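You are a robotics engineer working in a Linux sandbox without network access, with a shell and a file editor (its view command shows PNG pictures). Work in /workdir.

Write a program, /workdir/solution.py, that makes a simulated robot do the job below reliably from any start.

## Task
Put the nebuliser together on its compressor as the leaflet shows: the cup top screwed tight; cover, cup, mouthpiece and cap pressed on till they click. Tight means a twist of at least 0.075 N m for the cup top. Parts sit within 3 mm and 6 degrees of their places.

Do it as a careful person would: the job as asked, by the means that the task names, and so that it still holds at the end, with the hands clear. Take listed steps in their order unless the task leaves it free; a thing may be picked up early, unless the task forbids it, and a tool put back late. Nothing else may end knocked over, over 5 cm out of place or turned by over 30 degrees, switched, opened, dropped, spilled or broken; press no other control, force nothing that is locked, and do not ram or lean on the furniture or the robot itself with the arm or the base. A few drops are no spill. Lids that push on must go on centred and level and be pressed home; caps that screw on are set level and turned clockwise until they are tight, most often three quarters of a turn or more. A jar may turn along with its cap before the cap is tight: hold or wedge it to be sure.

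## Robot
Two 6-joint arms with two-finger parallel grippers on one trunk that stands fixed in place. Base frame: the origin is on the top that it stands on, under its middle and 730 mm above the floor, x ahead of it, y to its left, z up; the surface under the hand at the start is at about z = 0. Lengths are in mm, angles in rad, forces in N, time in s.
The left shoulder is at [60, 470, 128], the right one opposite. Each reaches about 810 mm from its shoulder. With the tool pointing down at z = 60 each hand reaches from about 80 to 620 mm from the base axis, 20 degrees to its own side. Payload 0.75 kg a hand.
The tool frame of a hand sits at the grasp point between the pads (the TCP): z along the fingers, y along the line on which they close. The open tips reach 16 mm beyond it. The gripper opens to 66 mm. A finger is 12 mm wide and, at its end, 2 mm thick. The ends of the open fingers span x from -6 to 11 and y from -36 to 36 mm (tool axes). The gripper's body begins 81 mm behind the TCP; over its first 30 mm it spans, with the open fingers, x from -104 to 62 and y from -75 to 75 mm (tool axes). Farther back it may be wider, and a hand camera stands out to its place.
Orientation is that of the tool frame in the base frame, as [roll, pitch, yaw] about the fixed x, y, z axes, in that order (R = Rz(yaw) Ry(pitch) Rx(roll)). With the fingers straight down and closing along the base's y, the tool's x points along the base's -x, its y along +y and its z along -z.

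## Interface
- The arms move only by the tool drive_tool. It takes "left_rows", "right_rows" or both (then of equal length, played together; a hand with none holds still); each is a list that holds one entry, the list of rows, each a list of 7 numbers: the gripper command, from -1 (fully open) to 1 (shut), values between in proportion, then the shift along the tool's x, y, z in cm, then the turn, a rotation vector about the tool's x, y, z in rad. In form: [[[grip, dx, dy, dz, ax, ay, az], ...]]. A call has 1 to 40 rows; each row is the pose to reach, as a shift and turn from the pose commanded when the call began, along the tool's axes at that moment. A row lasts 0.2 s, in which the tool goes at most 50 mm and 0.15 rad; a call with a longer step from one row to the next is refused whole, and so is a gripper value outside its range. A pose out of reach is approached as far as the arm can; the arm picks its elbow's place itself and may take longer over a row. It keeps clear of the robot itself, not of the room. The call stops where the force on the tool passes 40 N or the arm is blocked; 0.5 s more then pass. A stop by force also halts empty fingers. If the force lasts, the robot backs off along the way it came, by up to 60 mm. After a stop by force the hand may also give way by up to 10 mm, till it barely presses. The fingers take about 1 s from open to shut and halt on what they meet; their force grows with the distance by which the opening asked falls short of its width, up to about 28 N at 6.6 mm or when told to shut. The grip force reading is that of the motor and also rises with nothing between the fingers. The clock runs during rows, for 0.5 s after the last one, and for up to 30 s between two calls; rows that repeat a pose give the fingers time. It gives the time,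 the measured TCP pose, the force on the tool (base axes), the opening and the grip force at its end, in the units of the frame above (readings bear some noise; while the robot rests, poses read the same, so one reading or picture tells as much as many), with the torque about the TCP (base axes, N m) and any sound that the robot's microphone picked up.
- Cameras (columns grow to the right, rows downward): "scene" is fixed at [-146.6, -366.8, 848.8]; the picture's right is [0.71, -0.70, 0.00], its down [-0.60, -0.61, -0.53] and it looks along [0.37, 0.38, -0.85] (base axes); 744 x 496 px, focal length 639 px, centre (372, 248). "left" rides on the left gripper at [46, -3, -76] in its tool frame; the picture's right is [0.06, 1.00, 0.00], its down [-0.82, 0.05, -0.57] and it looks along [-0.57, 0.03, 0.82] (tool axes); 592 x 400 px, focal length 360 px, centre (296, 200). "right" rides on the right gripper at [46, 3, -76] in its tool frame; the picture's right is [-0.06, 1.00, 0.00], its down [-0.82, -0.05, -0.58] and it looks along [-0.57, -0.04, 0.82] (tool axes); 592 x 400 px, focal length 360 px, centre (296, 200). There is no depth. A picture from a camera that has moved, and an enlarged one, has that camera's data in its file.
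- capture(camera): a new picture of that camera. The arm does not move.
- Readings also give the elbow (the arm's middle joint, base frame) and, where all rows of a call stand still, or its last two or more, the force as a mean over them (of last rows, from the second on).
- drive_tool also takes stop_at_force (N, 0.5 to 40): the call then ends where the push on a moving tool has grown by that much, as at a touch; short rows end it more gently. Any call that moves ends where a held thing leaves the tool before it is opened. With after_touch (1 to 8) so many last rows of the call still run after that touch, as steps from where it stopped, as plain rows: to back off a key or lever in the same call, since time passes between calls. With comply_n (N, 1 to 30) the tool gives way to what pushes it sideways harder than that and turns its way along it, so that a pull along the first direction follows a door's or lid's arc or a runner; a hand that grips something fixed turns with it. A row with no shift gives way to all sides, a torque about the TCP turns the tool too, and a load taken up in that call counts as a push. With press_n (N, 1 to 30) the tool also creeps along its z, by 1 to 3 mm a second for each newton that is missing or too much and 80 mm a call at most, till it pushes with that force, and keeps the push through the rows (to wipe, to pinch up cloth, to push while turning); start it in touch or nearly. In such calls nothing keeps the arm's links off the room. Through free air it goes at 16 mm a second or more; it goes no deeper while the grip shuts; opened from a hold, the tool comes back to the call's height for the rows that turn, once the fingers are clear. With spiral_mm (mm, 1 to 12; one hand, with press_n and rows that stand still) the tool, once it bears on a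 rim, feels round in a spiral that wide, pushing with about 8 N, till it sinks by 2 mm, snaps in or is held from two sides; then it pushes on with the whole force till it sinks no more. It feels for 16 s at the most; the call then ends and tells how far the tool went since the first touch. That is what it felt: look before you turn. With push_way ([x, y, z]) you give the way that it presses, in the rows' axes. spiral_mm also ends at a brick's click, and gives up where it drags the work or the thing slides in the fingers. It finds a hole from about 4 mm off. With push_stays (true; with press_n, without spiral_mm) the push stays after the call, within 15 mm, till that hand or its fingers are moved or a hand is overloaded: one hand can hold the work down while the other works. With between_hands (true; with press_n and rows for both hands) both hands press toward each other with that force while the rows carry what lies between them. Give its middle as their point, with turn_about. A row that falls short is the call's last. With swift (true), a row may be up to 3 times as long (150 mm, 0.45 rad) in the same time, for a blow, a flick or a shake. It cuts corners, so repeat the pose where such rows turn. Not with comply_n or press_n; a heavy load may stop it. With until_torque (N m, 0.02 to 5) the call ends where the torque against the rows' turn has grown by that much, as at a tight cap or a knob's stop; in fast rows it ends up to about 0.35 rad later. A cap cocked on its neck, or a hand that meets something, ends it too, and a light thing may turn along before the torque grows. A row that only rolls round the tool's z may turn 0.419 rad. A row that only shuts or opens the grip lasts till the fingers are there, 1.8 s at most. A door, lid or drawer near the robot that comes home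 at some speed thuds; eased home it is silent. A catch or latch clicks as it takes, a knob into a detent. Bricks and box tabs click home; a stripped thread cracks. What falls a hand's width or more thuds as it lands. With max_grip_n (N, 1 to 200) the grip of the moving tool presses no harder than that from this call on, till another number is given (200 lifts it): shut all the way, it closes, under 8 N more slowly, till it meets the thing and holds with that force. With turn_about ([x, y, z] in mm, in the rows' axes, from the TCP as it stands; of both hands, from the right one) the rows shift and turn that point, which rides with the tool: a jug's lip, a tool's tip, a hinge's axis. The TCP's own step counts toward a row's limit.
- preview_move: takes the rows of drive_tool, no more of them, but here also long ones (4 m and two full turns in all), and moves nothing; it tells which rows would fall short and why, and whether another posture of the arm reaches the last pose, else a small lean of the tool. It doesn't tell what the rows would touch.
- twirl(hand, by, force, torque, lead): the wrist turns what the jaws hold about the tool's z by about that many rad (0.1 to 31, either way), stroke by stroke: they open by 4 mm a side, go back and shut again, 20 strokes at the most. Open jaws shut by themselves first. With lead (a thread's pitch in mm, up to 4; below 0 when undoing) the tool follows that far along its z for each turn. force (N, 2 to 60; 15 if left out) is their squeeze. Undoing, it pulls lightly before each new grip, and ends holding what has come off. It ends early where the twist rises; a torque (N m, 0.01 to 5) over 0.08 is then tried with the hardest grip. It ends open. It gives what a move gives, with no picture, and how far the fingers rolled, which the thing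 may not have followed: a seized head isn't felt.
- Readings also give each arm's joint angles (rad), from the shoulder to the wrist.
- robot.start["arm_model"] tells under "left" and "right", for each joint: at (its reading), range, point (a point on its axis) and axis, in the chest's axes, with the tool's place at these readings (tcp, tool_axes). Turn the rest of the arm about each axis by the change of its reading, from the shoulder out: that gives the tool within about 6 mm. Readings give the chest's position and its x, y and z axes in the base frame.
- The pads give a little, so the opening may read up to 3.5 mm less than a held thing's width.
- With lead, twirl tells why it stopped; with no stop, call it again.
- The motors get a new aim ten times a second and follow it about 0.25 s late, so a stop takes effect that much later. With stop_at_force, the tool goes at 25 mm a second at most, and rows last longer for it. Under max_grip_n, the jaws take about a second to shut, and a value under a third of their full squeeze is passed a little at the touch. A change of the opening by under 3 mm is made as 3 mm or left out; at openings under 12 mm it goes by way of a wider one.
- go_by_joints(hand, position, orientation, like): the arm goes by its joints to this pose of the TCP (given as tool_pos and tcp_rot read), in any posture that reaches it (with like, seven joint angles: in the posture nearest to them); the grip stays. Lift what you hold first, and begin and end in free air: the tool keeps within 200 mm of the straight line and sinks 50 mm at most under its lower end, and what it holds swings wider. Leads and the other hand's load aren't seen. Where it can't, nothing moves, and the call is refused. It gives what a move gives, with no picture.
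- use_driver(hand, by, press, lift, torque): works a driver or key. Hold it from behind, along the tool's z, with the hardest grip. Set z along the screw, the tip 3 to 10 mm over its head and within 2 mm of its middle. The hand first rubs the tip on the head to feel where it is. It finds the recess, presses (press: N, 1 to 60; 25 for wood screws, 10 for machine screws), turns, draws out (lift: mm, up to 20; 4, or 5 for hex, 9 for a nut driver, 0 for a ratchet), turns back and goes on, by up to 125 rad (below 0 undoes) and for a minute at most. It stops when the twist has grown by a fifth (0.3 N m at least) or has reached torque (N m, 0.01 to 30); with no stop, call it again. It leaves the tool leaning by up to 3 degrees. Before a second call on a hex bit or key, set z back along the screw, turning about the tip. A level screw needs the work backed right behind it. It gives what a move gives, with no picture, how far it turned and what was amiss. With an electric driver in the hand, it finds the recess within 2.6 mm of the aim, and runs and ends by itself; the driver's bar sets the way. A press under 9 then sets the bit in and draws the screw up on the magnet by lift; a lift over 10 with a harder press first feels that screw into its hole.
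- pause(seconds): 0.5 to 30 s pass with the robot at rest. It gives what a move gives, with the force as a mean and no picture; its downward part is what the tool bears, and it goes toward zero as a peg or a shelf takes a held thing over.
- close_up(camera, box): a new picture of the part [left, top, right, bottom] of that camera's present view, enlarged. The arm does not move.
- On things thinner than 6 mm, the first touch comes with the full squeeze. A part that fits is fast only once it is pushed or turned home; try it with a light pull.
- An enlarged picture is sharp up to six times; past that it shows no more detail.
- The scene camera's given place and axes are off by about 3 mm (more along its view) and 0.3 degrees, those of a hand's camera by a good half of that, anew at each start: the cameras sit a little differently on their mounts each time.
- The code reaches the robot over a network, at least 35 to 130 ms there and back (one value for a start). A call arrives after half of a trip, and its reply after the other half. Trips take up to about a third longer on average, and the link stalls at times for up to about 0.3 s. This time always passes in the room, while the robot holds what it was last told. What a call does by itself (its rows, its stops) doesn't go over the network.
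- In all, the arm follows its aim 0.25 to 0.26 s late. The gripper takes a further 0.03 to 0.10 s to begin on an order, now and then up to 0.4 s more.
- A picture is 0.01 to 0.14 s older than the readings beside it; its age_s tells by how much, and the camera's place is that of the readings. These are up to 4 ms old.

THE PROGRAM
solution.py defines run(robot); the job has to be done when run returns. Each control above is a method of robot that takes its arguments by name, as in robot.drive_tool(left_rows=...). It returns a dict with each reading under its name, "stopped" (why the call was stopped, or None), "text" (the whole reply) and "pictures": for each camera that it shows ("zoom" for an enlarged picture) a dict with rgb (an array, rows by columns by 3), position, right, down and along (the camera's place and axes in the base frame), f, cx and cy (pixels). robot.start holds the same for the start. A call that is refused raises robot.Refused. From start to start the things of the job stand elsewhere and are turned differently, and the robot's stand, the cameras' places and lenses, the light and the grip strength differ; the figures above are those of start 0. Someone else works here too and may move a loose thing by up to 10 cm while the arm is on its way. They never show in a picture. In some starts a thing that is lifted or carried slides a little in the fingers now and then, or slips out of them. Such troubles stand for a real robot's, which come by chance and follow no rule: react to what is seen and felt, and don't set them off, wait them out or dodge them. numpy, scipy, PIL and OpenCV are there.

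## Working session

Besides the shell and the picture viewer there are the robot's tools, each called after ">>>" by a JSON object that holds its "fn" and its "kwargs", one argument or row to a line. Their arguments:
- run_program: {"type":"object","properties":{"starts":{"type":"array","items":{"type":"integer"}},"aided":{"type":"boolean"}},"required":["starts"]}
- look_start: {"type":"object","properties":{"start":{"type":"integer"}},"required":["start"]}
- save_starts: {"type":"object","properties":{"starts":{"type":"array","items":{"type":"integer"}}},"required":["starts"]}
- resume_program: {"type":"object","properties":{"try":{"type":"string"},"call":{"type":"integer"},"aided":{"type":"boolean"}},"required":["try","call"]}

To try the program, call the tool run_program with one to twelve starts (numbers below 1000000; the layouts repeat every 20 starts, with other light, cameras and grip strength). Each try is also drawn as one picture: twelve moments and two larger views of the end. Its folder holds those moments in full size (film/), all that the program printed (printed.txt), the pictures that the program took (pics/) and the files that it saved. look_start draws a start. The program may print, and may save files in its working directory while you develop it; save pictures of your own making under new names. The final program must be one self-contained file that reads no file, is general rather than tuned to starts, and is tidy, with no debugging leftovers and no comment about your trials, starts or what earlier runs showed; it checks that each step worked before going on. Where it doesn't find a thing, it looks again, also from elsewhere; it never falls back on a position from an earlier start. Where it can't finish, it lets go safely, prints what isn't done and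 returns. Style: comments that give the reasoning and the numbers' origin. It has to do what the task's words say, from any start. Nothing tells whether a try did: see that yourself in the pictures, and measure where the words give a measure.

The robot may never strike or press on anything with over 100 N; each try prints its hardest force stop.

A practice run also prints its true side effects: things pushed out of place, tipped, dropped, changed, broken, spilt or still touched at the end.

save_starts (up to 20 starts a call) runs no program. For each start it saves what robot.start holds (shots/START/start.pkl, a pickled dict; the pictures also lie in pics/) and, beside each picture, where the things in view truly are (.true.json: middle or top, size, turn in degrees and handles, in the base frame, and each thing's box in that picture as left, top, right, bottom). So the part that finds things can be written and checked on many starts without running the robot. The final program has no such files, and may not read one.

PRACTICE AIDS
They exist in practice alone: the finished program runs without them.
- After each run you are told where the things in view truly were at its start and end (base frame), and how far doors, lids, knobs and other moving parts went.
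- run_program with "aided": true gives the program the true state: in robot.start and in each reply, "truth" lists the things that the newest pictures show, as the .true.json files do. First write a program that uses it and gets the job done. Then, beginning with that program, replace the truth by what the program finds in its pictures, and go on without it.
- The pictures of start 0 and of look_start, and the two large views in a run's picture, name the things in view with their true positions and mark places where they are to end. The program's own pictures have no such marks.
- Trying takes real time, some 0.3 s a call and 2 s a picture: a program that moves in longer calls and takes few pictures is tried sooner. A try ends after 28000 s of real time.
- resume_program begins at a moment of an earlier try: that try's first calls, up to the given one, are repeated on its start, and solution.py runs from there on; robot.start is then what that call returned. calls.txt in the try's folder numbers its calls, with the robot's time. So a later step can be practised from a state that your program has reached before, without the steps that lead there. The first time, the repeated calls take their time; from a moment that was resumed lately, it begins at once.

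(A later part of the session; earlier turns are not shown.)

```bash
cd /workdir && wc -l src/*.py && cat src/10_geometry.py src/20_things.py
```

```text
  161 src/10_geometry.py
  121 src/20_things.py
  252 src/30_vision.py
  300 src/40_arm.py
  479 src/50_hand.py
  112 src/60_job.py
 1425 total
"""Assemble the nebuliser on its compressor, in the order of the leaflet.

The arms are soft and their readings are off by degrees, while the fits leave
about a millimetre.  So the hand cameras do the measuring: wire models of the
things are fitted to the edges in the pictures.  Each arm first calibrates
itself on the compressor; then each part is found, picked up, measured in the
fingers, lined up over its seat, pushed or screwed home, and inspected.

Lengths are in mm, angles in rad, forces in N.  A pose is a 4 x 4 matrix.
"""
import re
from collections import namedtuple
from contextlib import suppress
from dataclasses import dataclass
from itertools import chain, dropwhile, groupby, product

import cv2
import numpy as np
from numpy.linalg import inv, norm
from scipy.optimize import least_squares
from scipy.spatial import ConvexHull
from scipy.spatial.transform import Rotation

DEG = np.pi / 180


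class Trouble(Exception):
    """A step has not worked; the message says what was seen or felt."""


class Displaced(Trouble):
    """The compressor has to be found anew."""


# ----------------------------------------------------------------- geometry

def pose(rotation=None, position=(0, 0, 0)):
    matrix = np.eye(4)
    if rotation is not None:
        matrix[:3, :3] = rotation
    matrix[:3, 3] = position
    return matrix


def shifted(x=0.0, y=0.0, z=0.0):
    return pose(position=(x, y, z))


def turned(x=0.0, y=0.0, z=0.0):
    """The pose that turns by the rotation vector (x, y, z)."""
    return pose(cv2.Rodrigues(np.array([x, y, z], float))[0])


def turn_of(matrix):
    return Rotation.from_matrix(matrix[:3, :3]).as_rotvec()


def heading_of(matrix):
    return np.arctan2(matrix[1, 0], matrix[0, 0])


def tilt_of(matrix):
    return np.arccos(np.clip(matrix[2, 2], -1, 1))


def wrapped(angle):
    return (angle + np.pi) % (2 * np.pi) - np.pi


def carried(matrix, points):
    return np.asarray(points, float) @ matrix[:3, :3].T + matrix[:3, 3]


def difference(goal, now):
    """The shift and the turn (base axes) that lead from now to goal."""
    return np.r_[goal[:3, 3] - now[:3, 3], turn_of(goal @ inv(now))]


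def steps(reach, step):
    return np.arange(-reach, reach + step / 2, step)


# -------------------------------------------------------------- wire models

def circle(radius, z, x=0.0, y=0.0):
    angles = np.linspace(0, 2 * np.pi, 48, endpoint=False)
    return np.c_[x + radius * np.cos(angles), y + radius * np.sin(angles), np.full(48, z)]


def lathed(*profile, x=0.0, y=0.0):
    """The corners of a round body with the given (radius, height) profile."""
    return np.vstack([circle(radius, z, x, y) for radius, z in profile])


class Shape:
    """Convex bodies and further visible rings, cut into short bits of edge.

    Each bit knows the normals of the two faces that meet in it, which tell
    whether it is an outline or a crease as seen from a given place.
    """

    BIT = 2.0                    # length of a bit
    CREASE = np.cos(25 * DEG)    # flatter folds only stand for a smooth surface

    def __init__(self, bodies, rings=(), above=-np.inf):
        self.solids = []         # each body's planes, and the centre and radius of a ball round it
        edges = []
        for corners in bodies:
            hull = ConvexHull(corners)
            centre = (hull.min_bound + hull.max_bound) / 2
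            self.solids.append((np.unique(hull.equations.round(5), axis=0),
                                centre, norm(corners - centre, axis=1).max()))
            normals = hull.equations[:, :3]
            for face, corner in product(range(len(normals)), range(3)):
                other = hull.neighbors[face, corner]
                if other > face and normals[face] @ normals[other] < 0.99999:
                    ends = hull.points[np.delete(hull.simplices[face], corner)]
                    edges.append((*ends, normals[face], normals[other]))
        for ring in rings:       # opposite normals: an outline from everywhere
            edges += [(a, b, (0, 0, 1), (0, 0, -1)) for a, b in zip(ring, np.roll(ring, 1, 0))]
        bits = []
        for a, b, one, other in edges:
            count = max(1, round(norm(b - a) / self.BIT))
            bits += [(a + (b - a) * (k + 0.5) / count, (b - a) / count, one, other)
                     for k in range(count)]
        self.bits = np.array([bit for bit in bits if bit[0][2] > above])

    @classmethod
    def joined(cls, *placed):
        """One shape out of several (shape, pose) pairs."""
        whole = cls([])
        whole.solids = [(planes @ inv(at), carried(at, centre), radius)
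                        for shape, at in placed for planes, centre, radius in shape.solids]
        whole.bits = np.vstack([shape.bits @ at[:3, :3].T + np.outer([1, 0, 0, 0], at[:3, 3])
                                for shape, at in placed])
        return whole

    def hides(self, points, eye, margin=-0.08):
        """Which points lie behind the bodies, these grown by margin."""
        hidden = np.zeros(len(points), bool)
        rays = (points - eye) / norm(points - eye, axis=1)[:, None]
        for planes, centre, radius in self.solids:
            near = ~hidden & (norm(np.cross(rays, centre - eye), axis=1) < radius + 2 * abs(margin))
            start = points[near] @ planes[:, :3].T + planes[:, 3] - margin
            slope = planes[:, :3] @ eye + planes[:, 3] - margin - start
            crossing = -start / np.where(slope == 0, 1e-9, slope)
            enters = crossing.max(1, where=slope < 0, initial=0)
            leaves = crossing.min(1, where=slope >= 0, initial=1)
            hidden[near] = enters < leaves
        return hidden

    def edges(self, eye):
        """The middles and spans of the bits that show from eye."""
        middle, span, one, other = self.bits.transpose(1, 0, 2)
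        front_one = ((eye - middle) * one).sum(1) > 0
        front_other = ((eye - middle) * other).sum(1) > 0
        shows = (front_one != front_other) | (front_one & ((one * other).sum(1) < self.CREASE))
        shows[shows] = ~self.hides(middle[shows], eye)
        return middle[shows], span[shows]


# ---------------------------------------------------------------- the things
# All dimensions are measured on enlarged pictures.  A thing's frame has its
# origin in the middle of its foot, with z up.  The compressor's x runs from
# the filter socket toward the air outlet; its labelled front faces -y.

SOCKET = dict(x=-44.8, y=4.9)
OUTLET = dict(x=39.9, y=0.0)
DECK = 80.0          # height of the compressor's top
SPIGOT = 98.0        # height of the air outlet's tip
CORNER = (63.6, 43.6)    # centre of a rounded corner of the housing
TRAY = 4.0           # height of a tray's floor
TRAY_RIM = 14.0
WIDE = 66.0          # the gripper's full opening


def housing():
    """168 x 128 mm, with corners of radius 20.4 and a top edge of radius 5."""
    quarter = np.linspace(0, np.pi / 2, 9)
    profile = [(20.4, 20.0)] + [(15.4 + 5 * np.cos(a), DECK - 5 + 5 * np.sin(a)) for a in quarter]
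    return np.array([(sx * (CORNER[0] + r * np.cos(a)), sy * (CORNER[1] + r * np.sin(a)), z)
                     for (r, z), a, sx, sy in product(profile, quarter, (-1, 1), (-1, 1))])


def spout_section(out, half_width, half_height):
    """An oval of the mouthpiece's spout, which points along -y."""
    ring = circle(1.0, 0.0)
    return np.c_[half_width * ring[:, 0], np.full(len(ring), -out), 29 + half_height * ring[:, 1]]


COMPRESSOR = Shape([housing(),
                    lathed((14, 80), (14, 90.8), (12.8, 92), **SOCKET),
                    lathed((13, 80), (13, 84), **OUTLET),
                    lathed((6, 84), (6, 96.5), (4.5, 98), **OUTLET)],
                   rings=[circle(10, 92, **SOCKET)], above=30)

# The finger on the tool's +y side with the gripper shut: blade and knuckle.
FINGER = np.array([[(x, y, 16) for x in (-2.5, 7.5) for y in (0, 2)]
                   + [(x, y, -38) for x in (-22, 19) for y in (4.5, 24)],
                   [(x, y, -43) for x in (-24, 25) for y in (5, 26)]
                   + [(x, y, -62) for x in (-30, 35) for y in (6, 26)]], float)


def fingers(gap):
    return Shape([(body + (0, gap / 2, 0)) * (1, side, 1) for body in FINGER for side in (1, -1)])


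# The last 20 mm of that finger, more exactly, with the gripper wide open.
BLADE = np.array([(x, y, 16) for x in (-1.8, 8.1) for y in (32.7, 34.7)]
                 + [(x, y, -4) for x in (-8.3, 12.2) for y in (34.4, 42.7)])
FINGERTIPS = Shape([BLADE, BLADE * (1, -1, 1)], above=-3)


@dataclass(eq=False)
class Part:
    name: str
    shape: Shape
    colour: str
    height: float
    radius: float         # at its widest
    grip_height: float    # where the fingertips take it
    grip_width: float
    seat: np.ndarray      # its place in the compressor's frame
    meets: float          # this far over the seat its foot meets its counterpart
    fit: str              # "loose", "click" or "screw"
    press_gap: float = 0.0    # opened so far, the fingertips can bear on its top
    push: float = 20.0        # the most to push it with while held: fingers slide from 20 N on
    round: bool = True

    @property
    def opening(self):
        return min(WIDE, self.grip_width + 18)


FILTER = Part(
    "air filter", Shape([lathed((8.5, 0), (9.5, 1), (9.5, 21), (8.5, 22))]),
    "white", 22, 9.5, 16, 19, shifted(**SOCKET, z=80), 12, "loose")
COVER = Part(
    "filter cover", Shape([lathed((16.9, 0), (17, 26), (16, 27))]),
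    "blue", 27, 17, 15, 34, shifted(**SOCKET, z=80), 12, "click", 14)
CUP = Part(
    "cup", Shape([lathed((11, 0), (11, 17)), lathed((11, 17), (21, 24), (21, 56))],
                 rings=[circle(18.5, 56)] + [circle(21, mark) for mark in (30, 35, 40)]),
    "clear", 56, 21, 42, 42, shifted(**OUTLET, z=84), 14, "click", 37.5)
BAFFLE = Part(
    "baffle", Shape([lathed((9.5, 0), (9.5, 24), (6, 27)), lathed((6, 27), (6, 48.5), (4.5, 50))]),
    "teal", 50, 9.5, 40, 12, shifted(**OUTLET, z=109), 21, "loose")
CUP_TOP = Part(
    "cup top", Shape([lathed((24.4, 0), (24.5, 15), (11, 26)),
                      lathed((11, 26), (11, 44.8), (9.8, 46))], rings=[circle(8, 46)]),
    "blue", 46, 24.5, 7, 49, shifted(**OUTLET, z=128), 12, "screw")
MOUTHPIECE = Part(
    "mouthpiece", Shape([lathed((14, 0), (14, 40)), lathed((11, 40), (11, 49), (10, 50)),
                         np.r_[spout_section(10, 10, 9), spout_section(58, 13, 7.5)]],
                        rings=[circle(8, 50)]),
    "white", 50, 14, 45, 22, shifted(**OUTLET, z=156), 18, "click", 16,
    push=31, round=False)     # sliding fingers come to bear on its shoulder
CAP = Part(
    "valve cap", Shape([lathed((14, 0), (14, 14), (13, 15))]),
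    "orange", 15, 14, 7, 28, shifted(**OUTLET, z=196), 10, "click", 13)

LEAFLET_ORDER = (FILTER, COVER, CUP, BAFFLE, CUP_TOP, MOUTHPIECE, CAP)
TRAYS = {"left": (FILTER, COVER, CUP, BAFFLE), "right": (CUP_TOP, MOUTHPIECE, CAP)}



class Progress:
    """How far the job has got; both hands share this."""

    def __init__(self):
        self.fitted = {}         # the parts that are on the compressor, with their poses on it
        self.fast = set()        # those that have clicked, are tight, or need neither
        self.checked = set()     # those that have been seen to sit home

    def shape(self, but=None):
        """The compressor with what is on it; parts not yet checked only hide edges."""
        placed = {part: (part.shape, at) for part, at in self.fitted.items() if part is not but}
        bare = COMPRESSOR, np.eye(4)
        shape = Shape.joined(bare, *[placed[part] for part in placed if part in self.checked])
        shape.solids = Shape.joined(bare, *placed.values()).solids
        return shape
```

```bash
cd /workdir && cat src/50_hand.py
```

```text
# ----------------------------------------------------------- handling things

# Points on the hand's outside, in the tool's frame: the face and the back of
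# the gripper's body, the camera, and the outer corners of the shut fingers.
BODY = np.array([(x, y, z) for x in np.linspace(-104, 62, 9) for y in steps(75, 18.75)
                 for z in (-81, -111)]
                + [(x, y, z) for x, z in ((40, -68), (75, -85)) for y in steps(25, 12.5)])
KNUCKLES = np.vstack([np.linspace((tip, 2 * side, 16), (root, 26 * side, -45), 7)
                      for tip, root in ((-2, -24), (3, 0), (8, 25)) for side in (-1, 1)])
Stance = namedtuple("Stance", "heading lean")
ASIDES = np.array(sorted(range(-180, 180, 10), key=abs)) * DEG      # from the arm's own bearing


class Hand(Arm):
    """An arm together with what it has seen, in its own calibrated frame.

    The two arms' frames differ by a centimetre or so, so each measures for itself.
    """

    def __init__(self, robot, side, progress):
        super().__init__(robot, side)
        self.outward = np.sign(self.shoulder[1])
        self.inward = -self.outward * 90 * DEG       # the heading toward the other arm
        self.home = hand_at((230, 340 * self.outward, 240), self.inward, 0)
        self.progress, self.fitted = progress, progress.fitted
        self.loose = {}              # part: where it last stood
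        self.compressor = None       # its pose, as calibrated
        # What is held, its pose in the tool's frame, and where it was taken from.
        self.part = self.hold = self.origin = None

    # room to move

    def clearance(self, goal, but=None):
        """How far the hand at goal stays from the things around it, but a part that it opens for."""
        # Upright cylinders (x, y, radius, top): first the trunk and its foot.
        posts = [(0, 0, 25, 900), (0, 0, 55, 70)]
        standing = {part: at for part, at in self.loose.items() if part is not but}
        back = 290.0
        if self.compressor is not None:
            posts += [(*carried(self.compressor, (x, y, 0))[:2], 45, DECK + 5)
                      for x, y in product((-45, 0, 45), (-25, 25))]
            standing.update({part: self.compressor @ at for part, at in self.fitted.items()
                             if part is not but})
            back = self.compressor[0, 3] + 140
        posts += [(*at[:2, 3], part.radius, at[2, 3] + part.height) for part, at in standing.items()]
        spread = np.sign(KNUCKLES) * (0, (but.opening if but else WIDE) / 2, 0)
        points = carried(goal, np.r_[BODY, KNUCKLES + spread])
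        gaps = [np.maximum(norm(points[:, :2] - (x, y), axis=1) - radius, points[:, 2] - top).min()
                for x, y, radius, top in posts]
        # The leaflet stands behind all the rest and leans back by 20 degrees.
        back = max([back] + [at[0, 3] + 60 for at in self.loose.values()])
        gaps.append((back + 0.36 * points[:, 2] - points[:, 0]).min())
        return min(*gaps, points[:len(BODY), 2].min() - TRAY_RIM)

    def safe_height(self, hanging=None):
        """The fingertips' height at which they, and a part in them, pass over everything."""
        hanging = hanging or self.part
        tops = [at[2, 3] + part.height for part, at in self.fitted.items()]
        return max([SPIGOT, *tops]) + (hanging.grip_height if hanging else 0) + 22

    def move_over(self, goal):
        """Rise to a safe height, cross over and come down at goal."""
        here, there = (max(0.0, self.safe_height() - carried(at, TIPS)[2])
                       for at in (self.tool, goal))
        if here > 5:
            self.travel(shifted(z=here) @ self.tool)
        if not self.aim_known:
            self.go_by_joints(shifted(z=15) @ self.tool)      # it sags by about that much
        self.travel(shifted(z=there) @ goal)
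        if there > 0:
            self.travel(goal)

    def viewpoint(self, point, height, heading, lean):
        """A free pose that high over a point from which it shows between the fingers, or None."""
        height = max(height, self.safe_height() - point[2])
        for more, aside in product(np.arange(0, 45, 7) * DEG, np.array([0, -15, 15]) * DEG):
            way = np.array([np.cos(heading + aside), np.sin(heading + aside), 0])
            # The camera sees the fingertips 25 degrees off the tool's axis.
            tips = point + height * ((0, 0, 1) - way * np.tan(min(lean + more + 23 * DEG, 50 * DEG)))
            goal = hand_at(tips, heading + aside, lean + more)
            if lean + more < 42 * DEG and self.reaches(goal) and self.clearance(goal) > 15:
                return goal
        return None

    # the compressor

    def seek_compressor(self):
        for x, y in ((250, -50), (170, -50), (340, -50), (250, 60), (250, -160), (380, 50), (150, 80)):
            goal = self.viewpoint(np.array([x, y, DECK]), 170, self.inward, 0)
            if goal is not None:
                self.move_over(goal)
                view = self.view()
                found = find_compressor(view, self.progress.shape())
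                if found:
                    self.compressor = found.pose
                    return view
        raise Trouble("the compressor is not to be seen")

    def get_bearings(self):
        """Calibrate the arm by looking at the compressor from several sides."""
        self.opening = WIDE
        view = self.seek_compressor()
        sightings = [(self.angles, inv(view.camera) @ self.compressor)]
        self.compressor, misfits = self.calibrate(sightings)
        for aside, lean, height in ((0, 0, 110), (-45, 0, 110), (-35, 28, 85), (0, 32, 70),
                                    (35, 28, 85), (45, 0, 110)):
            middle = carried(self.compressor, (0, 0, DECK))
            goal = self.viewpoint(middle, height, self.bearing(middle) + aside * DEG, lean * DEG)
            if goal is None:
                continue
            self.move_over(goal)
            view = self.view()
            found = find_compressor(view, self.progress.shape(), self.compressor)
            if found:
                sightings.append((self.angles, inv(view.camera) @ found.pose))
                self.compressor, misfits = self.calibrate(sightings)
            say("cal", found and found.support, misfits)
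        # One earlier sighting may be a false one; the last must agree, or it has been moved.
        if misfits.max() > 5 and misfits.argmax() < len(sightings) - 1:
            del sightings[misfits.argmax()]
            self.compressor, misfits = self.calibrate(sightings)
        say("errors", self.errors[:9] / DEG, self.errors[9:12], self.compressor[:3, 3], heading_of(self.compressor) / DEG)
        if len(sightings) < 4 or misfits.max() > 5:
            raise Displaced("the views of the compressor do not agree")

    def view(self, around=None):
        view = self.look(around)
        if self.part:
            view.screens.append((self.part.shape, self.tool @ self.hold))
        return view

    def seat_of(self, part):
        """Check that the compressor is in its place, and refine a part's seat by that look."""
        view = self.view()
        shape, known = self.progress.shape(), self.compressor
        # One flat view tells the distance worse than the calibration does, so it gets
        # little slack.  If much slack makes a clearly better fit, the compressor has moved.
        found = fit([view], shape, known, 4, known, [0.15, 0.15, 0.15, 3e-4, 3e-4, 2e-3])
        free = fit([view], shape, known, 8, known, [5, 5, 0.15, 3e-4, 3e-4, 0.05])
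        strayed = difference(found.pose @ part.seat, known @ part.seat)[:3]
        say("track", found.support, free.support, strayed, len(view.edges(shape, known)[0]))
        if found.support < max(0.4, free.support - 0.12) or norm(strayed) > 2.5:
            raise Displaced("the compressor is no longer where it was")
        return found.pose @ part.seat

    # picking up

    def awaited(self):
        """The parts that should still stand on this hand's side."""
        return [part for part in TRAYS[self.side] if part not in self.fitted]

    def spot(self, parts, around, reach):
        """Look for loose parts from here, and note where they stand."""
        view = self.view()
        view.screens.append((self.progress.shape(), self.compressor))
        for part in parts:
            found = find_part(view, part, around, reach)
            say("spot", part.name, found and found.pose[:3, 3], found and heading_of(found.pose) / DEG, found and found.support)
            if found:
                self.loose[part] = found.pose

    def seek(self, part):
        """Look over this side of the table for the part, and for those that may be in the way."""
        for x, y in ((250, 230), (140, 230), (350, 230), (250, 330), (250, 130), (120, 330), (370, 330)):
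            missing = [other for other in self.awaited() if other not in self.loose]
            point = np.array([x, y * self.outward, 0.0])
            goal = self.viewpoint(point, 230, self.inward, -12 * DEG)
            if missing and goal is not None:
                self.move_over(goal)
                self.spot(missing, point, 200)
        if part not in self.loose:
            raise Trouble(f"the {part.name} is not to be seen")

    def grasp(self, part, at, stance):
        return hand_at(carried(at, (0, 0, part.grip_height)), *stance)

    def usable(self, part, at, stance):
        """Whether the hand can come down from a safe height to hold the part there."""
        low = self.grasp(part, at, stance)
        high = shifted(z=self.safe_height(part) - carried(low, TIPS)[2]) @ low
        return self.clearance(low, but=part) > 6 and self.reaches(low) and self.reaches(high)

    def placings(self, part):
        """The stances in which the hand can set the part in its seat, the best first."""
        seat = self.compressor @ part.seat
        # With less than 12 degrees of lean the camera would see little of a held part's foot.
        for lean, aside in sorted(product(np.arange(12, 50, 4) * DEG, ASIDES),
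                                  key=lambda option: option[0] + 0.2 * abs(option[1])):
            stance = Stance(self.bearing(seat[:3, 3]) + aside, lean)
            if self.usable(part, seat, stance):
                yield stance

    def plan(self, part):
        """A stance to pick the part up in, and the one in which it then gets to its seat."""
        stands, seat = self.loose[part], self.compressor @ part.seat
        for placing in self.placings(part):
            for heading in (self.bearing(stands[:3, 3]) + ASIDES if part.round
                            else [placing.heading + heading_of(stands) - heading_of(seat)]):
                if self.usable(part, stands, Stance(heading, placing.lean)):
                    say("plan", part.name, heading / DEG, placing.heading / DEG, placing.lean / DEG)
                    return Stance(heading, placing.lean), placing
        raise Trouble(f"the {self.side} hand has no way to bring the {part.name} to its seat")

    def measure(self, part, expected, reach, slack, others=()):
        """The part's Fit in an enlarged view, within reach mm of the expected pose or others."""
        corners = carried(expected, part.shape.bits[:, 0])
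        middle = corners.mean(0)
        view = self.look(middle + (corners - middle) * (1.1 + reach / part.radius))
        view.screens.append((self.progress.shape(but=part), self.compressor))
        field = view.directions(reach / 6 * view.scale(middle))
        grid = np.array([shifted(*shift) for shift in product(steps(reach, reach / 6), repeat=3)])
        strayed = norm(grid[:, :3, 3] @ expected[:3, :3] / slack[:3], axis=1)
        best = Fit(expected, 0.0)
        for guess in (expected, *others):
            merit = scan(view, field, part.shape, guess, grid @ guess) - 0.01 * strayed
            found = fit([view], part.shape, grid[merit.argmax()] @ guess, 1.5, guess, slack)
            if found.support > best.support + 0.04:
                best = found
            if best.support > 0.85:
                break
        return best

    def approach(self, part):
        """Bring the open fingers round the part; returns the two stances of its plan."""
        above = part.height - part.grip_height
        for _ in range(4):       # it may be moved while the hand is on its way
            self.opening = WIDE
            if part not in self.loose:
                self.seek(part)
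            picking, placing = self.plan(part)
            before = self.loose.pop(part)
            self.move_over(self.grasp(part, before, picking) @ shifted(24, 0, -above - 35))
            self.spot([part], before[:3, 3], 40)
            stands = self.loose.get(part)
            if stands is not None and norm(difference(stands, before) * [1, 1, 1, 0, 0, 60]) < 12:
                goal = self.grasp(part, stands, picking)
                self.opening = part.opening
                self.travel(shifted(z=above + 8) @ goal)
                self.settle(goal)
                found = self.measure(part, stands, 3, [2, 2, 0.7, 0.003, 0.003, 0.05])
                say("at grasp", found.support, difference(found.pose, stands)[:3])
                if found.support > 0.5:
                    self.loose[part] = found.pose
                    self.settle(self.grasp(part, found.pose, picking))
                    return picking, placing
            self.loose.clear()   # whoever moved it may have moved its neighbours too
        raise Trouble(f"the {part.name} does not stay where it was seen")

    def take_hold(self, part, at):
        self.grip(part.grip_width + 5)       # in two stages, so as to meet it slowly
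        self.grip(0, max_grip_n=200)
        say("gap", self.gap)
        if abs(self.gap + 1.5 - part.grip_width) > 3:      # the pads give by 1.5 mm
            raise Trouble(f"the fingers closed to {self.gap:.0f} mm on the {part.name}")
        self.part, self.hold = part, inv(self.tool) @ at

    def pick(self, part):
        picking, placing = self.approach(part)
        self.origin = self.loose.pop(part)
        if part.round:           # its frame is chosen so that the hand ends up as planned
            turn = heading_of(self.compressor @ part.seat) - placing.heading + picking.heading
            self.origin = self.origin @ turned(z=turn - heading_of(self.origin))
        self.take_hold(part, self.origin)
        self.travel(shifted(z=25) @ self.tool, 8)      # slowly: some parts stand on pegs

    def check_hold(self):
        """Measure how the part sits in the fingers now; it may have slid or swung in them."""
        part, expected = self.part, self.tool @ self.hold
        if self.gap < part.grip_width - 8:
            raise Trouble(f"the {part.name} has slipped out of the fingers")
        pads = self.tool @ shifted(*TIPS)
        swung = [pads @ turned(y=angle * DEG) @ inv(pads) @ expected
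                 for angle in (6, -6, 12, -12, 18, -18, 25, -25)]
        found = self.measure(part, expected, 6, [1, 1, 0.7, 0.02, 0.02, 0.02], swung)
        say("hold", found.support, difference(found.pose, expected) / [1, 1, 1, DEG, DEG, DEG], "grip point", carried(inv(self.tool) @ found.pose, (0, 0, part.grip_height)), self.gap)
        if found.support < 0.5:
            raise Trouble(f"the {part.name} does not show in the fingers as it should")
        self.hold = inv(self.tool) @ found.pose

    # putting together

    def offset(self, seat):
        """Where the held part's foot is, in its seat's frame."""
        return (inv(seat) @ self.tool @ self.hold)[:3, 3]

    def holding_at(self, seat, height):
        return seat @ shifted(z=height) @ inv(self.hold)

    def line_up(self):
        """Bring the held part just over its counterpart; returns its seat."""
        part = self.part
        over = self.holding_at(self.compressor @ part.seat, part.meets + 22)
        # A hand that leans looks out over the compressor, unless it stands back.
        back = -160 * over[:2, 2] * (over[2, 2] > -np.cos(15 * DEG))
        self.move_over(shifted(*back) @ over)
        seat = self.seat_of(part)
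        if back.any():
            self.travel(over)
        self.nudge(self.holding_at(seat, part.meets + 14))
        self.check_hold()
        if not self.reaches(self.holding_at(seat, part.meets + 14), 590):
            raise Trouble(f"the {part.name} has swung too far in the fingers")
        self.nudge(self.holding_at(seat, part.meets + 9))
        return seat

    def lower(self, seat):
        """Go down in small steps, centring the part, until it rests; returns its height."""
        stalls = 0
        x, y, height = self.offset(seat)
        while stalls < 3 and height > -2:
            # Only part of the miss is made good in a step, to average out jitter.
            stopped = self.nudge(self.holding_at(seat @ shifted(0.4 * x, 0.4 * y), height - 2))
            if stopped:
                raise Trouble(stopped)
            say("   step", self.offset(seat), tilt_of(inv(seat) @ self.tool @ self.hold) / DEG, self.force)
            stalls = stalls + 1 if height - self.offset(seat)[2] < 0.7 else 0
            x, y, height = self.offset(seat)
        return height

    def press(self, part, limit, travel):
        """Push straight down, harder and harder: till it clicks, to limit N, or for travel mm."""
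        start, aims, sunk, gain = self.tool, [], 0.0, 0.0
        while not self.clicked and self.force[2] < limit and sunk < travel and len(aims) < 30:
            aims.append(self.aim)
            # A part that yields is followed down, or the wrist would swing and cock it.
            if self.nudge(shifted(z=-sunk - np.clip(0.6 * gain, 0, 1)) @ start, push=1.8):
                aims = []        # the stop has taken the push off
                break
            say("   press", difference(self.tool, start)[:3], self.force)
            gain = start[2, 3] - self.tool[2, 3] - sunk
            sunk += gain
        if aims:
            self.drive([shifted(z=-sunk * k / len(aims)) @ aim for k, aim in enumerate(aims[::-1], 1)])
        if self.clicked:
            self.progress.fast.add(part)

    def let_go(self):
        part, self.part = self.part, None
        self.nudge(self.tool, push=-5.0)       # or the hand would spring down on opening
        self.grip(part.grip_width + 12)
        self.travel(shifted(z=part.height - part.grip_height + 15) @ self.tool, 12)
        self.opening = WIDE

    def put_back(self):
        """Set the held part down where it was taken from."""
        self.move_over(self.holding_at(self.origin, 30))
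        with suppress(Trouble):
            self.check_hold()
        self.lower(self.origin)
        self.loose[self.part] = self.origin
        self.let_go()

    def push_in(self, seat):
        """Lower the held part, press one that clicks, and let go; False if it lands on a rim."""
        part, self.clicked = self.part, False
        height = self.lower(seat)
        say("lowered", height)
        if height > part.meets - 4:
            return False
        self.fitted[part] = part.seat @ shifted(z=max(height, 0))
        if part.fit == "click":
            # Leaning fingers slide off sideways, and sooner.
            self.press(part, part.push * self.hold[2, 2] ** 2, max(height, 0) + 4)
        elif part.fit == "loose":
            self.progress.fast.add(part)
        say("end", self.offset(seat), self.clicked)
        self.let_go()
        return True

    def place(self):
        # If it keeps landing on the rim, the measurement is a little off: feel around.
        for aside in ((0, 0), (0, 0), (0, 1.5), (0, -1.5), (1.5, 0), (-1.5, 0)):
            if self.push_in(shifted(*aside) @ self.line_up()):
                return
        raise Trouble(f"the {self.part.name} does not go onto its seat")

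    def straighten(self, part, off):
        """Take hold of a part that sits off its seat by so much, and steer it in."""
        seat = self.compressor @ part.seat
        for stance in self.placings(part):
            goal = seat @ off @ inv(seat) @ self.grasp(part, seat, stance)
            if self.reaches(goal):
                self.opening = part.opening
                self.move_over(shifted(z=part.height - part.grip_height + 10) @ goal)
                self.settle(goal)
                self.take_hold(part, seat @ off)
                for _ in range(2):
                    self.nudge(self.holding_at(seat, off[2, 3]))
                if not self.push_in(seat):
                    self.let_go()
                return

    def inspect(self, part):
        """Look at a part on the compressor; returns its pose in its seat's frame."""
        middle = carried(self.compressor @ part.seat, (0, 0, part.height / 2))
        self.opening = WIDE
        for aside in (0, -35, 35):
            goal = self.viewpoint(middle, 45, self.bearing(middle) + aside * DEG, 20 * DEG)
            if goal is None:
                continue
            self.move_over(goal)
            seat = self.seat_of(part)
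            found = self.measure(part, seat @ inv(part.seat) @ self.fitted[part], 5,
                                 [0.7, 0.7, 3, 0.02, 0.02, 0.1], [seat])
            off = inv(seat) @ found.pose
            say("inspect", part.name, found.support, off[:3, 3], turn_of(off) / DEG)
            if found.support > 0.5:
                self.fitted[part] = part.seat @ shifted(z=max(off[2, 3], 0))
                return off
        del self.fitted[part]
        raise Trouble(f"the {part.name} is not to be seen on its seat")

    def press_home(self, part):
        """Push on the part's top with both fingertips, which cannot slide there."""
        top = carried(self.compressor @ self.fitted[part], (0, 0, part.height))
        for lean in np.arange(5, 50, 4) * DEG:
            # Leaning fingertips touch with their edge, 4.5 mm from their middle.
            goal = hand_at(top, self.bearing(top), lean) @ shifted(-4.5, 0, -1)
            if self.reaches(shifted(z=25) @ goal):
                break
        self.opening, self.clicked = part.press_gap, False
        self.move_over(shifted(z=20) @ goal)
        self.settle(shifted(z=2) @ goal)
        for _ in range(3):
            self.nudge(shifted(z=-1) @ goal)
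        self.press(part, 34, self.fitted[part][2, 3] - part.seat[2, 3] + 4)    # 25 N and friction
        self.travel(shifted(z=20) @ goal, 12)

    def strokes(self, part):
        """How the hand can go far round the part, as upright as may be: start, turn, lean."""
        at = self.compressor @ self.fitted[part]
        headings = self.bearing(at[:3, 3]) - steps(150, 10) * DEG
        for lean in np.arange(0, 40, 5) * DEG:
            # With the tool's axis on the part's, an upright hand only has to roll.
            poses = [self.grasp(part, at, (heading, lean)) @ shifted(x=2.5) for heading in headings]
            free = [self.reaches(goal, 565 if lean else 585) and self.clearance(goal, part) > 8
                    for goal in poses]
            runs = [list(run) for good, run in groupby(range(len(poses)), free.__getitem__) if good]
            longest = max(runs, key=len, default=[])
            if len(longest) > (8 if lean else 20):
                return poses[longest[0]], (len(longest) - 1) * 10 * DEG, lean
        raise Trouble(f"there is no room to turn the {part.name}")

    def twist(self, axis, turns, **options):
        """Turn clockwise to each of turns in a row: about an upright axis, or else the tool's."""
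        path = [self.angles]
        for turn in turns:
            path.append(self.angles + np.eye(6)[5] * turn * self.roll_sense if axis is None else
                        self.solve(axis @ turned(z=-turn) @ inv(axis) @ self.tool, path[-1]))
        return self.follow(path[1:], keep_push=True, **options)

    def screw(self, part):
        """Turn the part clockwise, stroke by stroke, until it withstands a twist."""
        first, stroke, lean = self.strokes(part)
        axis = self.compressor @ part.seat if lean else None
        self.opening, tight = WIDE, False
        self.move_over(shifted(z=14) @ first)
        for _ in range(int(6 * np.pi / stroke) + 1):     # the thread takes one and a half turns
            self.settle(first)
            self.grip(part.grip_width + 5)
            self.grip(0, max_grip_n=12)          # so light a grip slips before the thread can strip
            self.nudge(self.tool, push=4.0)      # the thread takes only under a push
            start = self.tool
            if self.twist(axis, np.arange(0.04, stroke, 0.04), until_torque=0.12):
                # The wrist's spring makes 0.25 N m of 0.025 rad.
                before = self.tool
                self.twist(axis, [0.025] * 4)
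                say("twist", difference(self.tool, before)[5] * 1000)
                tight = abs(difference(self.tool, before)[5]) < 0.012
            say("stroke", stroke, lean, self.gap, carried(inv(self.compressor @ part.seat) @ self.tool, TIPS), difference(self.tool, start)[:3], self.force)
            first = shifted(z=np.clip(self.tool[2, 3] - start[2, 3], -0.5 * stroke, 0)) @ first
            self.nudge(self.tool, push=-5.0)
            self.grip(WIDE)
            if tight:
                self.progress.fast.add(part)
                self.fitted[part] = part.seat
                return
            self.travel(shifted(z=14) @ self.tool)
            self.travel(shifted(z=14) @ first)
```

```bash
cd /workdir && cat src/30_vision.py
```

```text
# -------------------------------------------------------------------- vision

class View:
    """A picture, the pose of its camera, and what stands in its way.

    screens are (shape, pose) pairs; edges behind them are not looked for.
    """

    def __init__(self, picture, camera, screens=()):
        self.camera, self.screens = camera, list(screens)
        self.f = picture["f"]
        self.centre = np.array([picture["cx"], picture["cy"]]) - 0.5    # as array indices
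        self.image = cv2.GaussianBlur(picture["rgb"].astype(np.float32), (0, 0), 0.8)
        self.size = np.array(self.image.shape[1::-1])
        # Most of a picture is plain, so the median step in it is its grain.
        self.grain = np.median(norm(self.image[::4, 2:] - self.image[::4, :-2], axis=2)) + 0.5

    def pixels(self, points):
        local = (points - self.camera[:3, 3]) @ self.camera[:3, :3]
        return self.centre + self.f * local[..., :2] / np.maximum(local[..., 2:], 1.0)

    def ground(self, pixel, height):
        """The point at that height which shows in that pixel."""
        ray = self.camera[:3, :3] @ np.r_[(pixel - self.centre) / self.f, 1]
        return self.camera[:3, 3] + ray * (height - self.camera[2, 3]) / min(ray[2], -0.05)

    def scale(self, point):
        """Pixels per mm near a point."""
        return self.f / max((point - self.camera[:3, 3]) @ self.camera[:3, 2], 30.0)

    def shows(self, points):
        pixels = self.pixels(points)
        free = ((pixels > 3) & (pixels < self.size - 4)).all(1)
        for shape, at in self.screens:
            free &= ~shape.hides(carried(inv(at), points),
                                 carried(inv(at), self.camera[:3, 3]), margin=1.0)
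        return free

    def edges(self, shape, at):
        """The bits of a shape at that pose which show, in the shape's frame."""
        middle, span = shape.edges(carried(inv(at), self.camera[:3, 3]))
        free = self.shows(carried(at, middle))
        return middle[free], span[free]

    def across(self, at, middle, span):
        """The bits' unit normals and lengths in the picture."""
        along = (self.pixels(carried(at, middle + span / 2))
                 - self.pixels(carried(at, middle - span / 2)))
        length = norm(along, axis=1) + 1e-9
        return along[:, ::-1] * (1, -1) / length[:, None], length

    def directions(self, blur):
        """The direction of the edges near each pixel, as a doubled angle.

        Edges well above the grain all count alike, whatever the light.
        """
        smooth = cv2.GaussianBlur(self.image, (0, 0), max(blur / 2, 0.3))
        dx, dy = (cv2.Sobel(smooth, -1, k, 1 - k, scale=0.25) for k in (1, 0))
        xx, yy, xy = (dx * dx).sum(2), (dy * dy).sum(2), (dx * dy).sum(2)
        faint = (6 + 2 * self.grain) / max(blur / 2, 1)
        field = np.dstack([xx - yy, 2 * xy]) / (xx + yy + faint ** 2)[..., None]
        return cv2.GaussianBlur(field.astype(np.float32), (0, 0), blur / 2)

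    def nearest_edges(self, pixels, normals, reach):
        """How far along each normal the likeliest edge lies, and if there is one."""
        offsets = steps(np.ceil(reach) + 2, 0.5)
        line = pixels[:, None] + normals[:, None] * offsets[:, None]
        sideways = (normals[:, ::-1] * (1, -1))[:, None]
        colours = sum(sampled(self.image, line + k * sideways) for k in (-2, 0, 2)) / 3
        rise = norm(colours[:, 4:] - colours[:, :-4], axis=2)
        before, here, after = rise[:, :-2], rise[:, 1:-1], rise[:, 2:]
        offsets = offsets[3:-3]
        peak = (here >= before) & (here > after) & (here > 2 + 1.8 * self.grain)
        merit = peak * np.sqrt(here) * np.exp(-(offsets / reach) ** 2)
        best = np.arange(len(pixels)), merit.argmax(1)
        bend = np.minimum(before[best] - 2 * here[best] + after[best], -1e-6)
        between = np.clip(0.25 * (before[best] - after[best]) / bend, -0.5, 0.5)
        return offsets[best[1]] + between, peak[best]

    def coloured(self, colour):
        """How much each pixel has a part's colour, from 0 to 1.

        The dyed parts are far more saturated than the bluish table, and the
        white ones are brighter than the table and the trays.
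        """
        red, green, blue = (self.image + 4).transpose(2, 0, 1)
        if colour == "blue":
            degree = np.minimum((1 - red / blue - 0.33) / 0.15, (1 - green / blue - 0.18) / 0.1)
        elif colour == "teal":
            degree = np.minimum((1 - red / green - 0.3) / 0.1, (green / blue - 0.82) / 0.08)
        elif colour == "orange":
            degree = (1 - blue / red - 0.3) / 0.15
        else:
            darkest, lightest = self.image.min(2) + 4, self.image.max(2) + 4
            degree = (darkest / lightest - 0.62) / 0.1
            if colour == "white":
                around = cv2.medianBlur(np.minimum(darkest, 255).astype(np.uint8), 101)
                degree = np.minimum(degree, (darkest / (around + 1.0) - 1.05) / 0.2)
        return np.clip(degree, 0, 1).astype(np.float32)


def sampled(image, pixels):
    pixels = pixels.astype(np.float32)
    return cv2.remap(image, pixels[..., 0], pixels[..., 1], cv2.INTER_LINEAR,
                     borderMode=cv2.BORDER_REPLICATE)


def scan(view, field, shape, guess, poses):
    """How well the shape's edges lie on the picture's, for poses near guess."""
    middle, span = view.edges(shape, guess)
    if len(middle) < 15:
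        return np.zeros(len(poses))
    thin = slice(None, None, 1 + len(middle) // 200)
    middle, span = middle[thin], span[thin]
    normals, length = view.across(guess, middle, span)
    wanted = np.c_[normals[:, 0] ** 2 - normals[:, 1] ** 2, 2 * normals.prod(1)]
    points = middle @ poses[:, :3, :3].transpose(0, 2, 1) + poses[:, None, :3, 3]
    return (sampled(field, view.pixels(points)) * wanted).sum(2) @ length / length.sum()


Fit = namedtuple("Fit", "pose support")     # support: share of the edges that were found


def fit(views, shape, guess, reach, expected, slack):
    """Pull a shape's edges onto those in the views, from up to reach mm away.

    slack says how far the pose may lie from the expected one: standard
    deviations of a shift along, then a turn about, the shape's own axes.
    """
    at, support = guess, 0.0
    for window in np.r_[np.geomspace(reach, 0.35, 6), 0.35]:
        slopes, misses, weights, widths, total = [], [], [], [], 0.0
        for view in views:
            middle, span = view.edges(shape, at)
            if len(middle) < 10:
                continue
            points = carried(at, middle)
            scale = view.scale(points.mean(0))
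            pixels = view.pixels(points)
            normals, length = view.across(at, middle, span)
            width = max(window * scale, 1.5)
            offset, found = view.nearest_edges(pixels, normals, width)
            # How a bit moves across itself in the picture when the shape moves.
            pull = np.stack([((view.pixels(points + 0.01 * axis) - pixels) * normals).sum(1)
                             for axis in at[:3, :3].T], 1) / 0.01
            weight = np.minimum(length / scale / Shape.BIT, 1)
            total += weight.sum()
            # An edge is known to 0.7 px, the model's dimensions to 0.15 mm.
            doubt = np.hypot(0.7, 0.15 * scale)
            slopes.append(np.c_[pull, np.cross(middle, pull)][found] / doubt)
            misses.append(offset[found] / doubt)
            weights.append(weight[found])
            widths.append(np.full(found.sum(), width / doubt))
        if total < 8:
            return Fit(at, 0.0)
        slope, miss, weight, width = map(np.concatenate, (slopes, misses, weights, widths))
        back = difference(inv(at) @ expected, np.eye(4))
        firmness = np.diag(1 / np.square(slack))
        move = np.zeros(6)
        for _ in range(5):       # reweighting: stray edges lose their vote
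            vote = slope.T * weight / (1 + (3 * (miss - slope @ move) / width) ** 2)
            move = np.linalg.solve(vote @ slope + firmness, vote @ miss + firmness @ back)
        support = weight[abs(miss - slope @ move) < 0.7 * width].sum() / total
        at = at @ shifted(*move[:3]) @ turned(*move[3:])
    return Fit(at, support)


def bright_oblongs(view):
    """Rough poses of things like the compressor's top, the likeliest first.

    They are sought in a plan of the table; the camera may be off by 6 degrees.
    """
    cell = 4.0
    x, y = np.meshgrid(250 + steps(320, cell), steps(360, cell))
    plan = np.dstack([x, y, np.full(x.shape, DECK - 2)])
    known = view.shows(plan.reshape(-1, 3)).reshape(x.shape).astype(np.uint8)
    light = np.log(sampled(view.image.min(2), view.pixels(plan)) + 20)
    # Every clear step in brightness counts alike.  Summed over an area, the
    # convergence of these steps tells how much of its border leads up to it.
    rise = np.array(np.gradient(cv2.GaussianBlur(light, (0, 0), 1.0)))
    rise *= cv2.erode(known, np.ones((5, 5))) / (norm(rise, axis=0) + 0.08)
    inflow = -np.gradient(rise[0], axis=0) - np.gradient(rise[1], axis=1)
    around = np.dstack(np.meshgrid(steps(104, cell), steps(104, cell)))
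    headings = np.arange(0, 180, 4) * DEG
    merit = []
    for heading in headings:
        out = norm(np.maximum(abs(around @ turned(z=heading)[:2, :2]) - CORNER, 0), axis=2)
        merit.append(cv2.filter2D(inflow, -1, 1.0 * (out < 20), borderType=cv2.BORDER_CONSTANT))
    merit = np.array(merit)
    for _ in range(5):
        turn, row, column = np.unravel_index(merit.argmax(), merit.shape)
        merit[:, norm(plan - plan[row, column], axis=2) < 40] = -np.inf
        yield shifted(*plan[row, column, :2]) @ turned(z=headings[turn])


def find_compressor(view, shape, expected=None):
    """The Fit of the compressor with what is on it, or None."""
    best = Fit(None, 0.6)
    for oblong in chain([] if expected is None else [expected], bright_oblongs(view)):
        for guess in (oblong, oblong @ turned(z=np.pi)):
            # Without socket and outlet in view, the two ends look alike.
            ends = carried(guess, [(SOCKET["x"], 0, DECK), (OUTLET["x"], 0, DECK)])
            if guess is expected or view.shows(ends).all():
                slack = [30, 30, 30, 0.1, 0.1, 0.1]
                rough = fit([view], shape, guess, 10, guess, slack)
                best = max(best, fit([view], shape, rough.pose, 5, guess, slack),
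                           key=lambda found: found.support)
        if best.support > 0.75:
            break
    return None if best.pose is None else best


def likeness(view, tint, part, at):
    """From 0 to 1: at this pose the part's colour fills its outline, and ends there."""
    eye = carried(inv(at), view.camera[:3, 3])
    middle = part.shape.bits[:, 0].mean(0)
    across = np.linalg.svd((eye - middle)[None])[2][1:]
    plane = middle + np.array(list(product(steps(50, 3), repeat=2))) @ across
    behind = eye + 2 * (plane - eye)
    behind = behind[view.shows(carried(at, plane))]
    inside, near, far = (part.shape.hides(behind, eye, margin) for margin in (-0.5, 2, 7))
    if not inside.any() or not (far & ~near).any():
        return 0.0
    tints = sampled(tint, view.pixels(carried(at, behind))[None])[0]
    return tints[inside].mean() - (part.colour != "clear") * tints[far & ~near].mean()


def find_part(view, part, around, reach):
    """The likeliest Fit of a part that stands within reach mm of a point, or None."""
    step, tile = 2.5, 40.0
    scale = view.scale(np.r_[around[:2], TRAY])
    field = view.directions(max(2.0, step * scale))
    tint = view.coloured(part.colour)
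    haze = cv2.GaussianBlur(tint, (0, 0), 0.6 * part.radius * scale)
    grid = np.array([shifted(x, y) for x, y in product(steps(tile / 2, step), repeat=2)])
    spins = [turned(z=heading * DEG) for heading in ([0] if part.round else range(0, 360, 8))]
    trials = []
    for x, y in product(steps(tile * round(reach / tile), tile), repeat=2):
        places = shifted(around[0] + x, around[1] + y, TRAY) @ grid
        middles = places[:, :3, 3] + (0, 0, part.height / 2)
        places = places[view.shows(middles) & (sampled(haze, view.pixels(middles)[None])[0] > 0.15)]
        for spin in spins if len(places) else []:
            merit = scan(view, field, part.shape, places.mean(0) @ spin, places @ spin)
            trials.append((merit.max(), places[merit.argmax()] @ spin))
    trials.sort(key=lambda trial: -trial[0])
    for merit, guess in trials[:8]:
        found = fit([view], part.shape, guess, step, guess, [5, 5, 1, 0.003, 0.003, 0.1])
        if merit > 0.2 and found.support > 0.55 and likeness(view, tint, part, found.pose) > 0.2:
            return found
    return None
```

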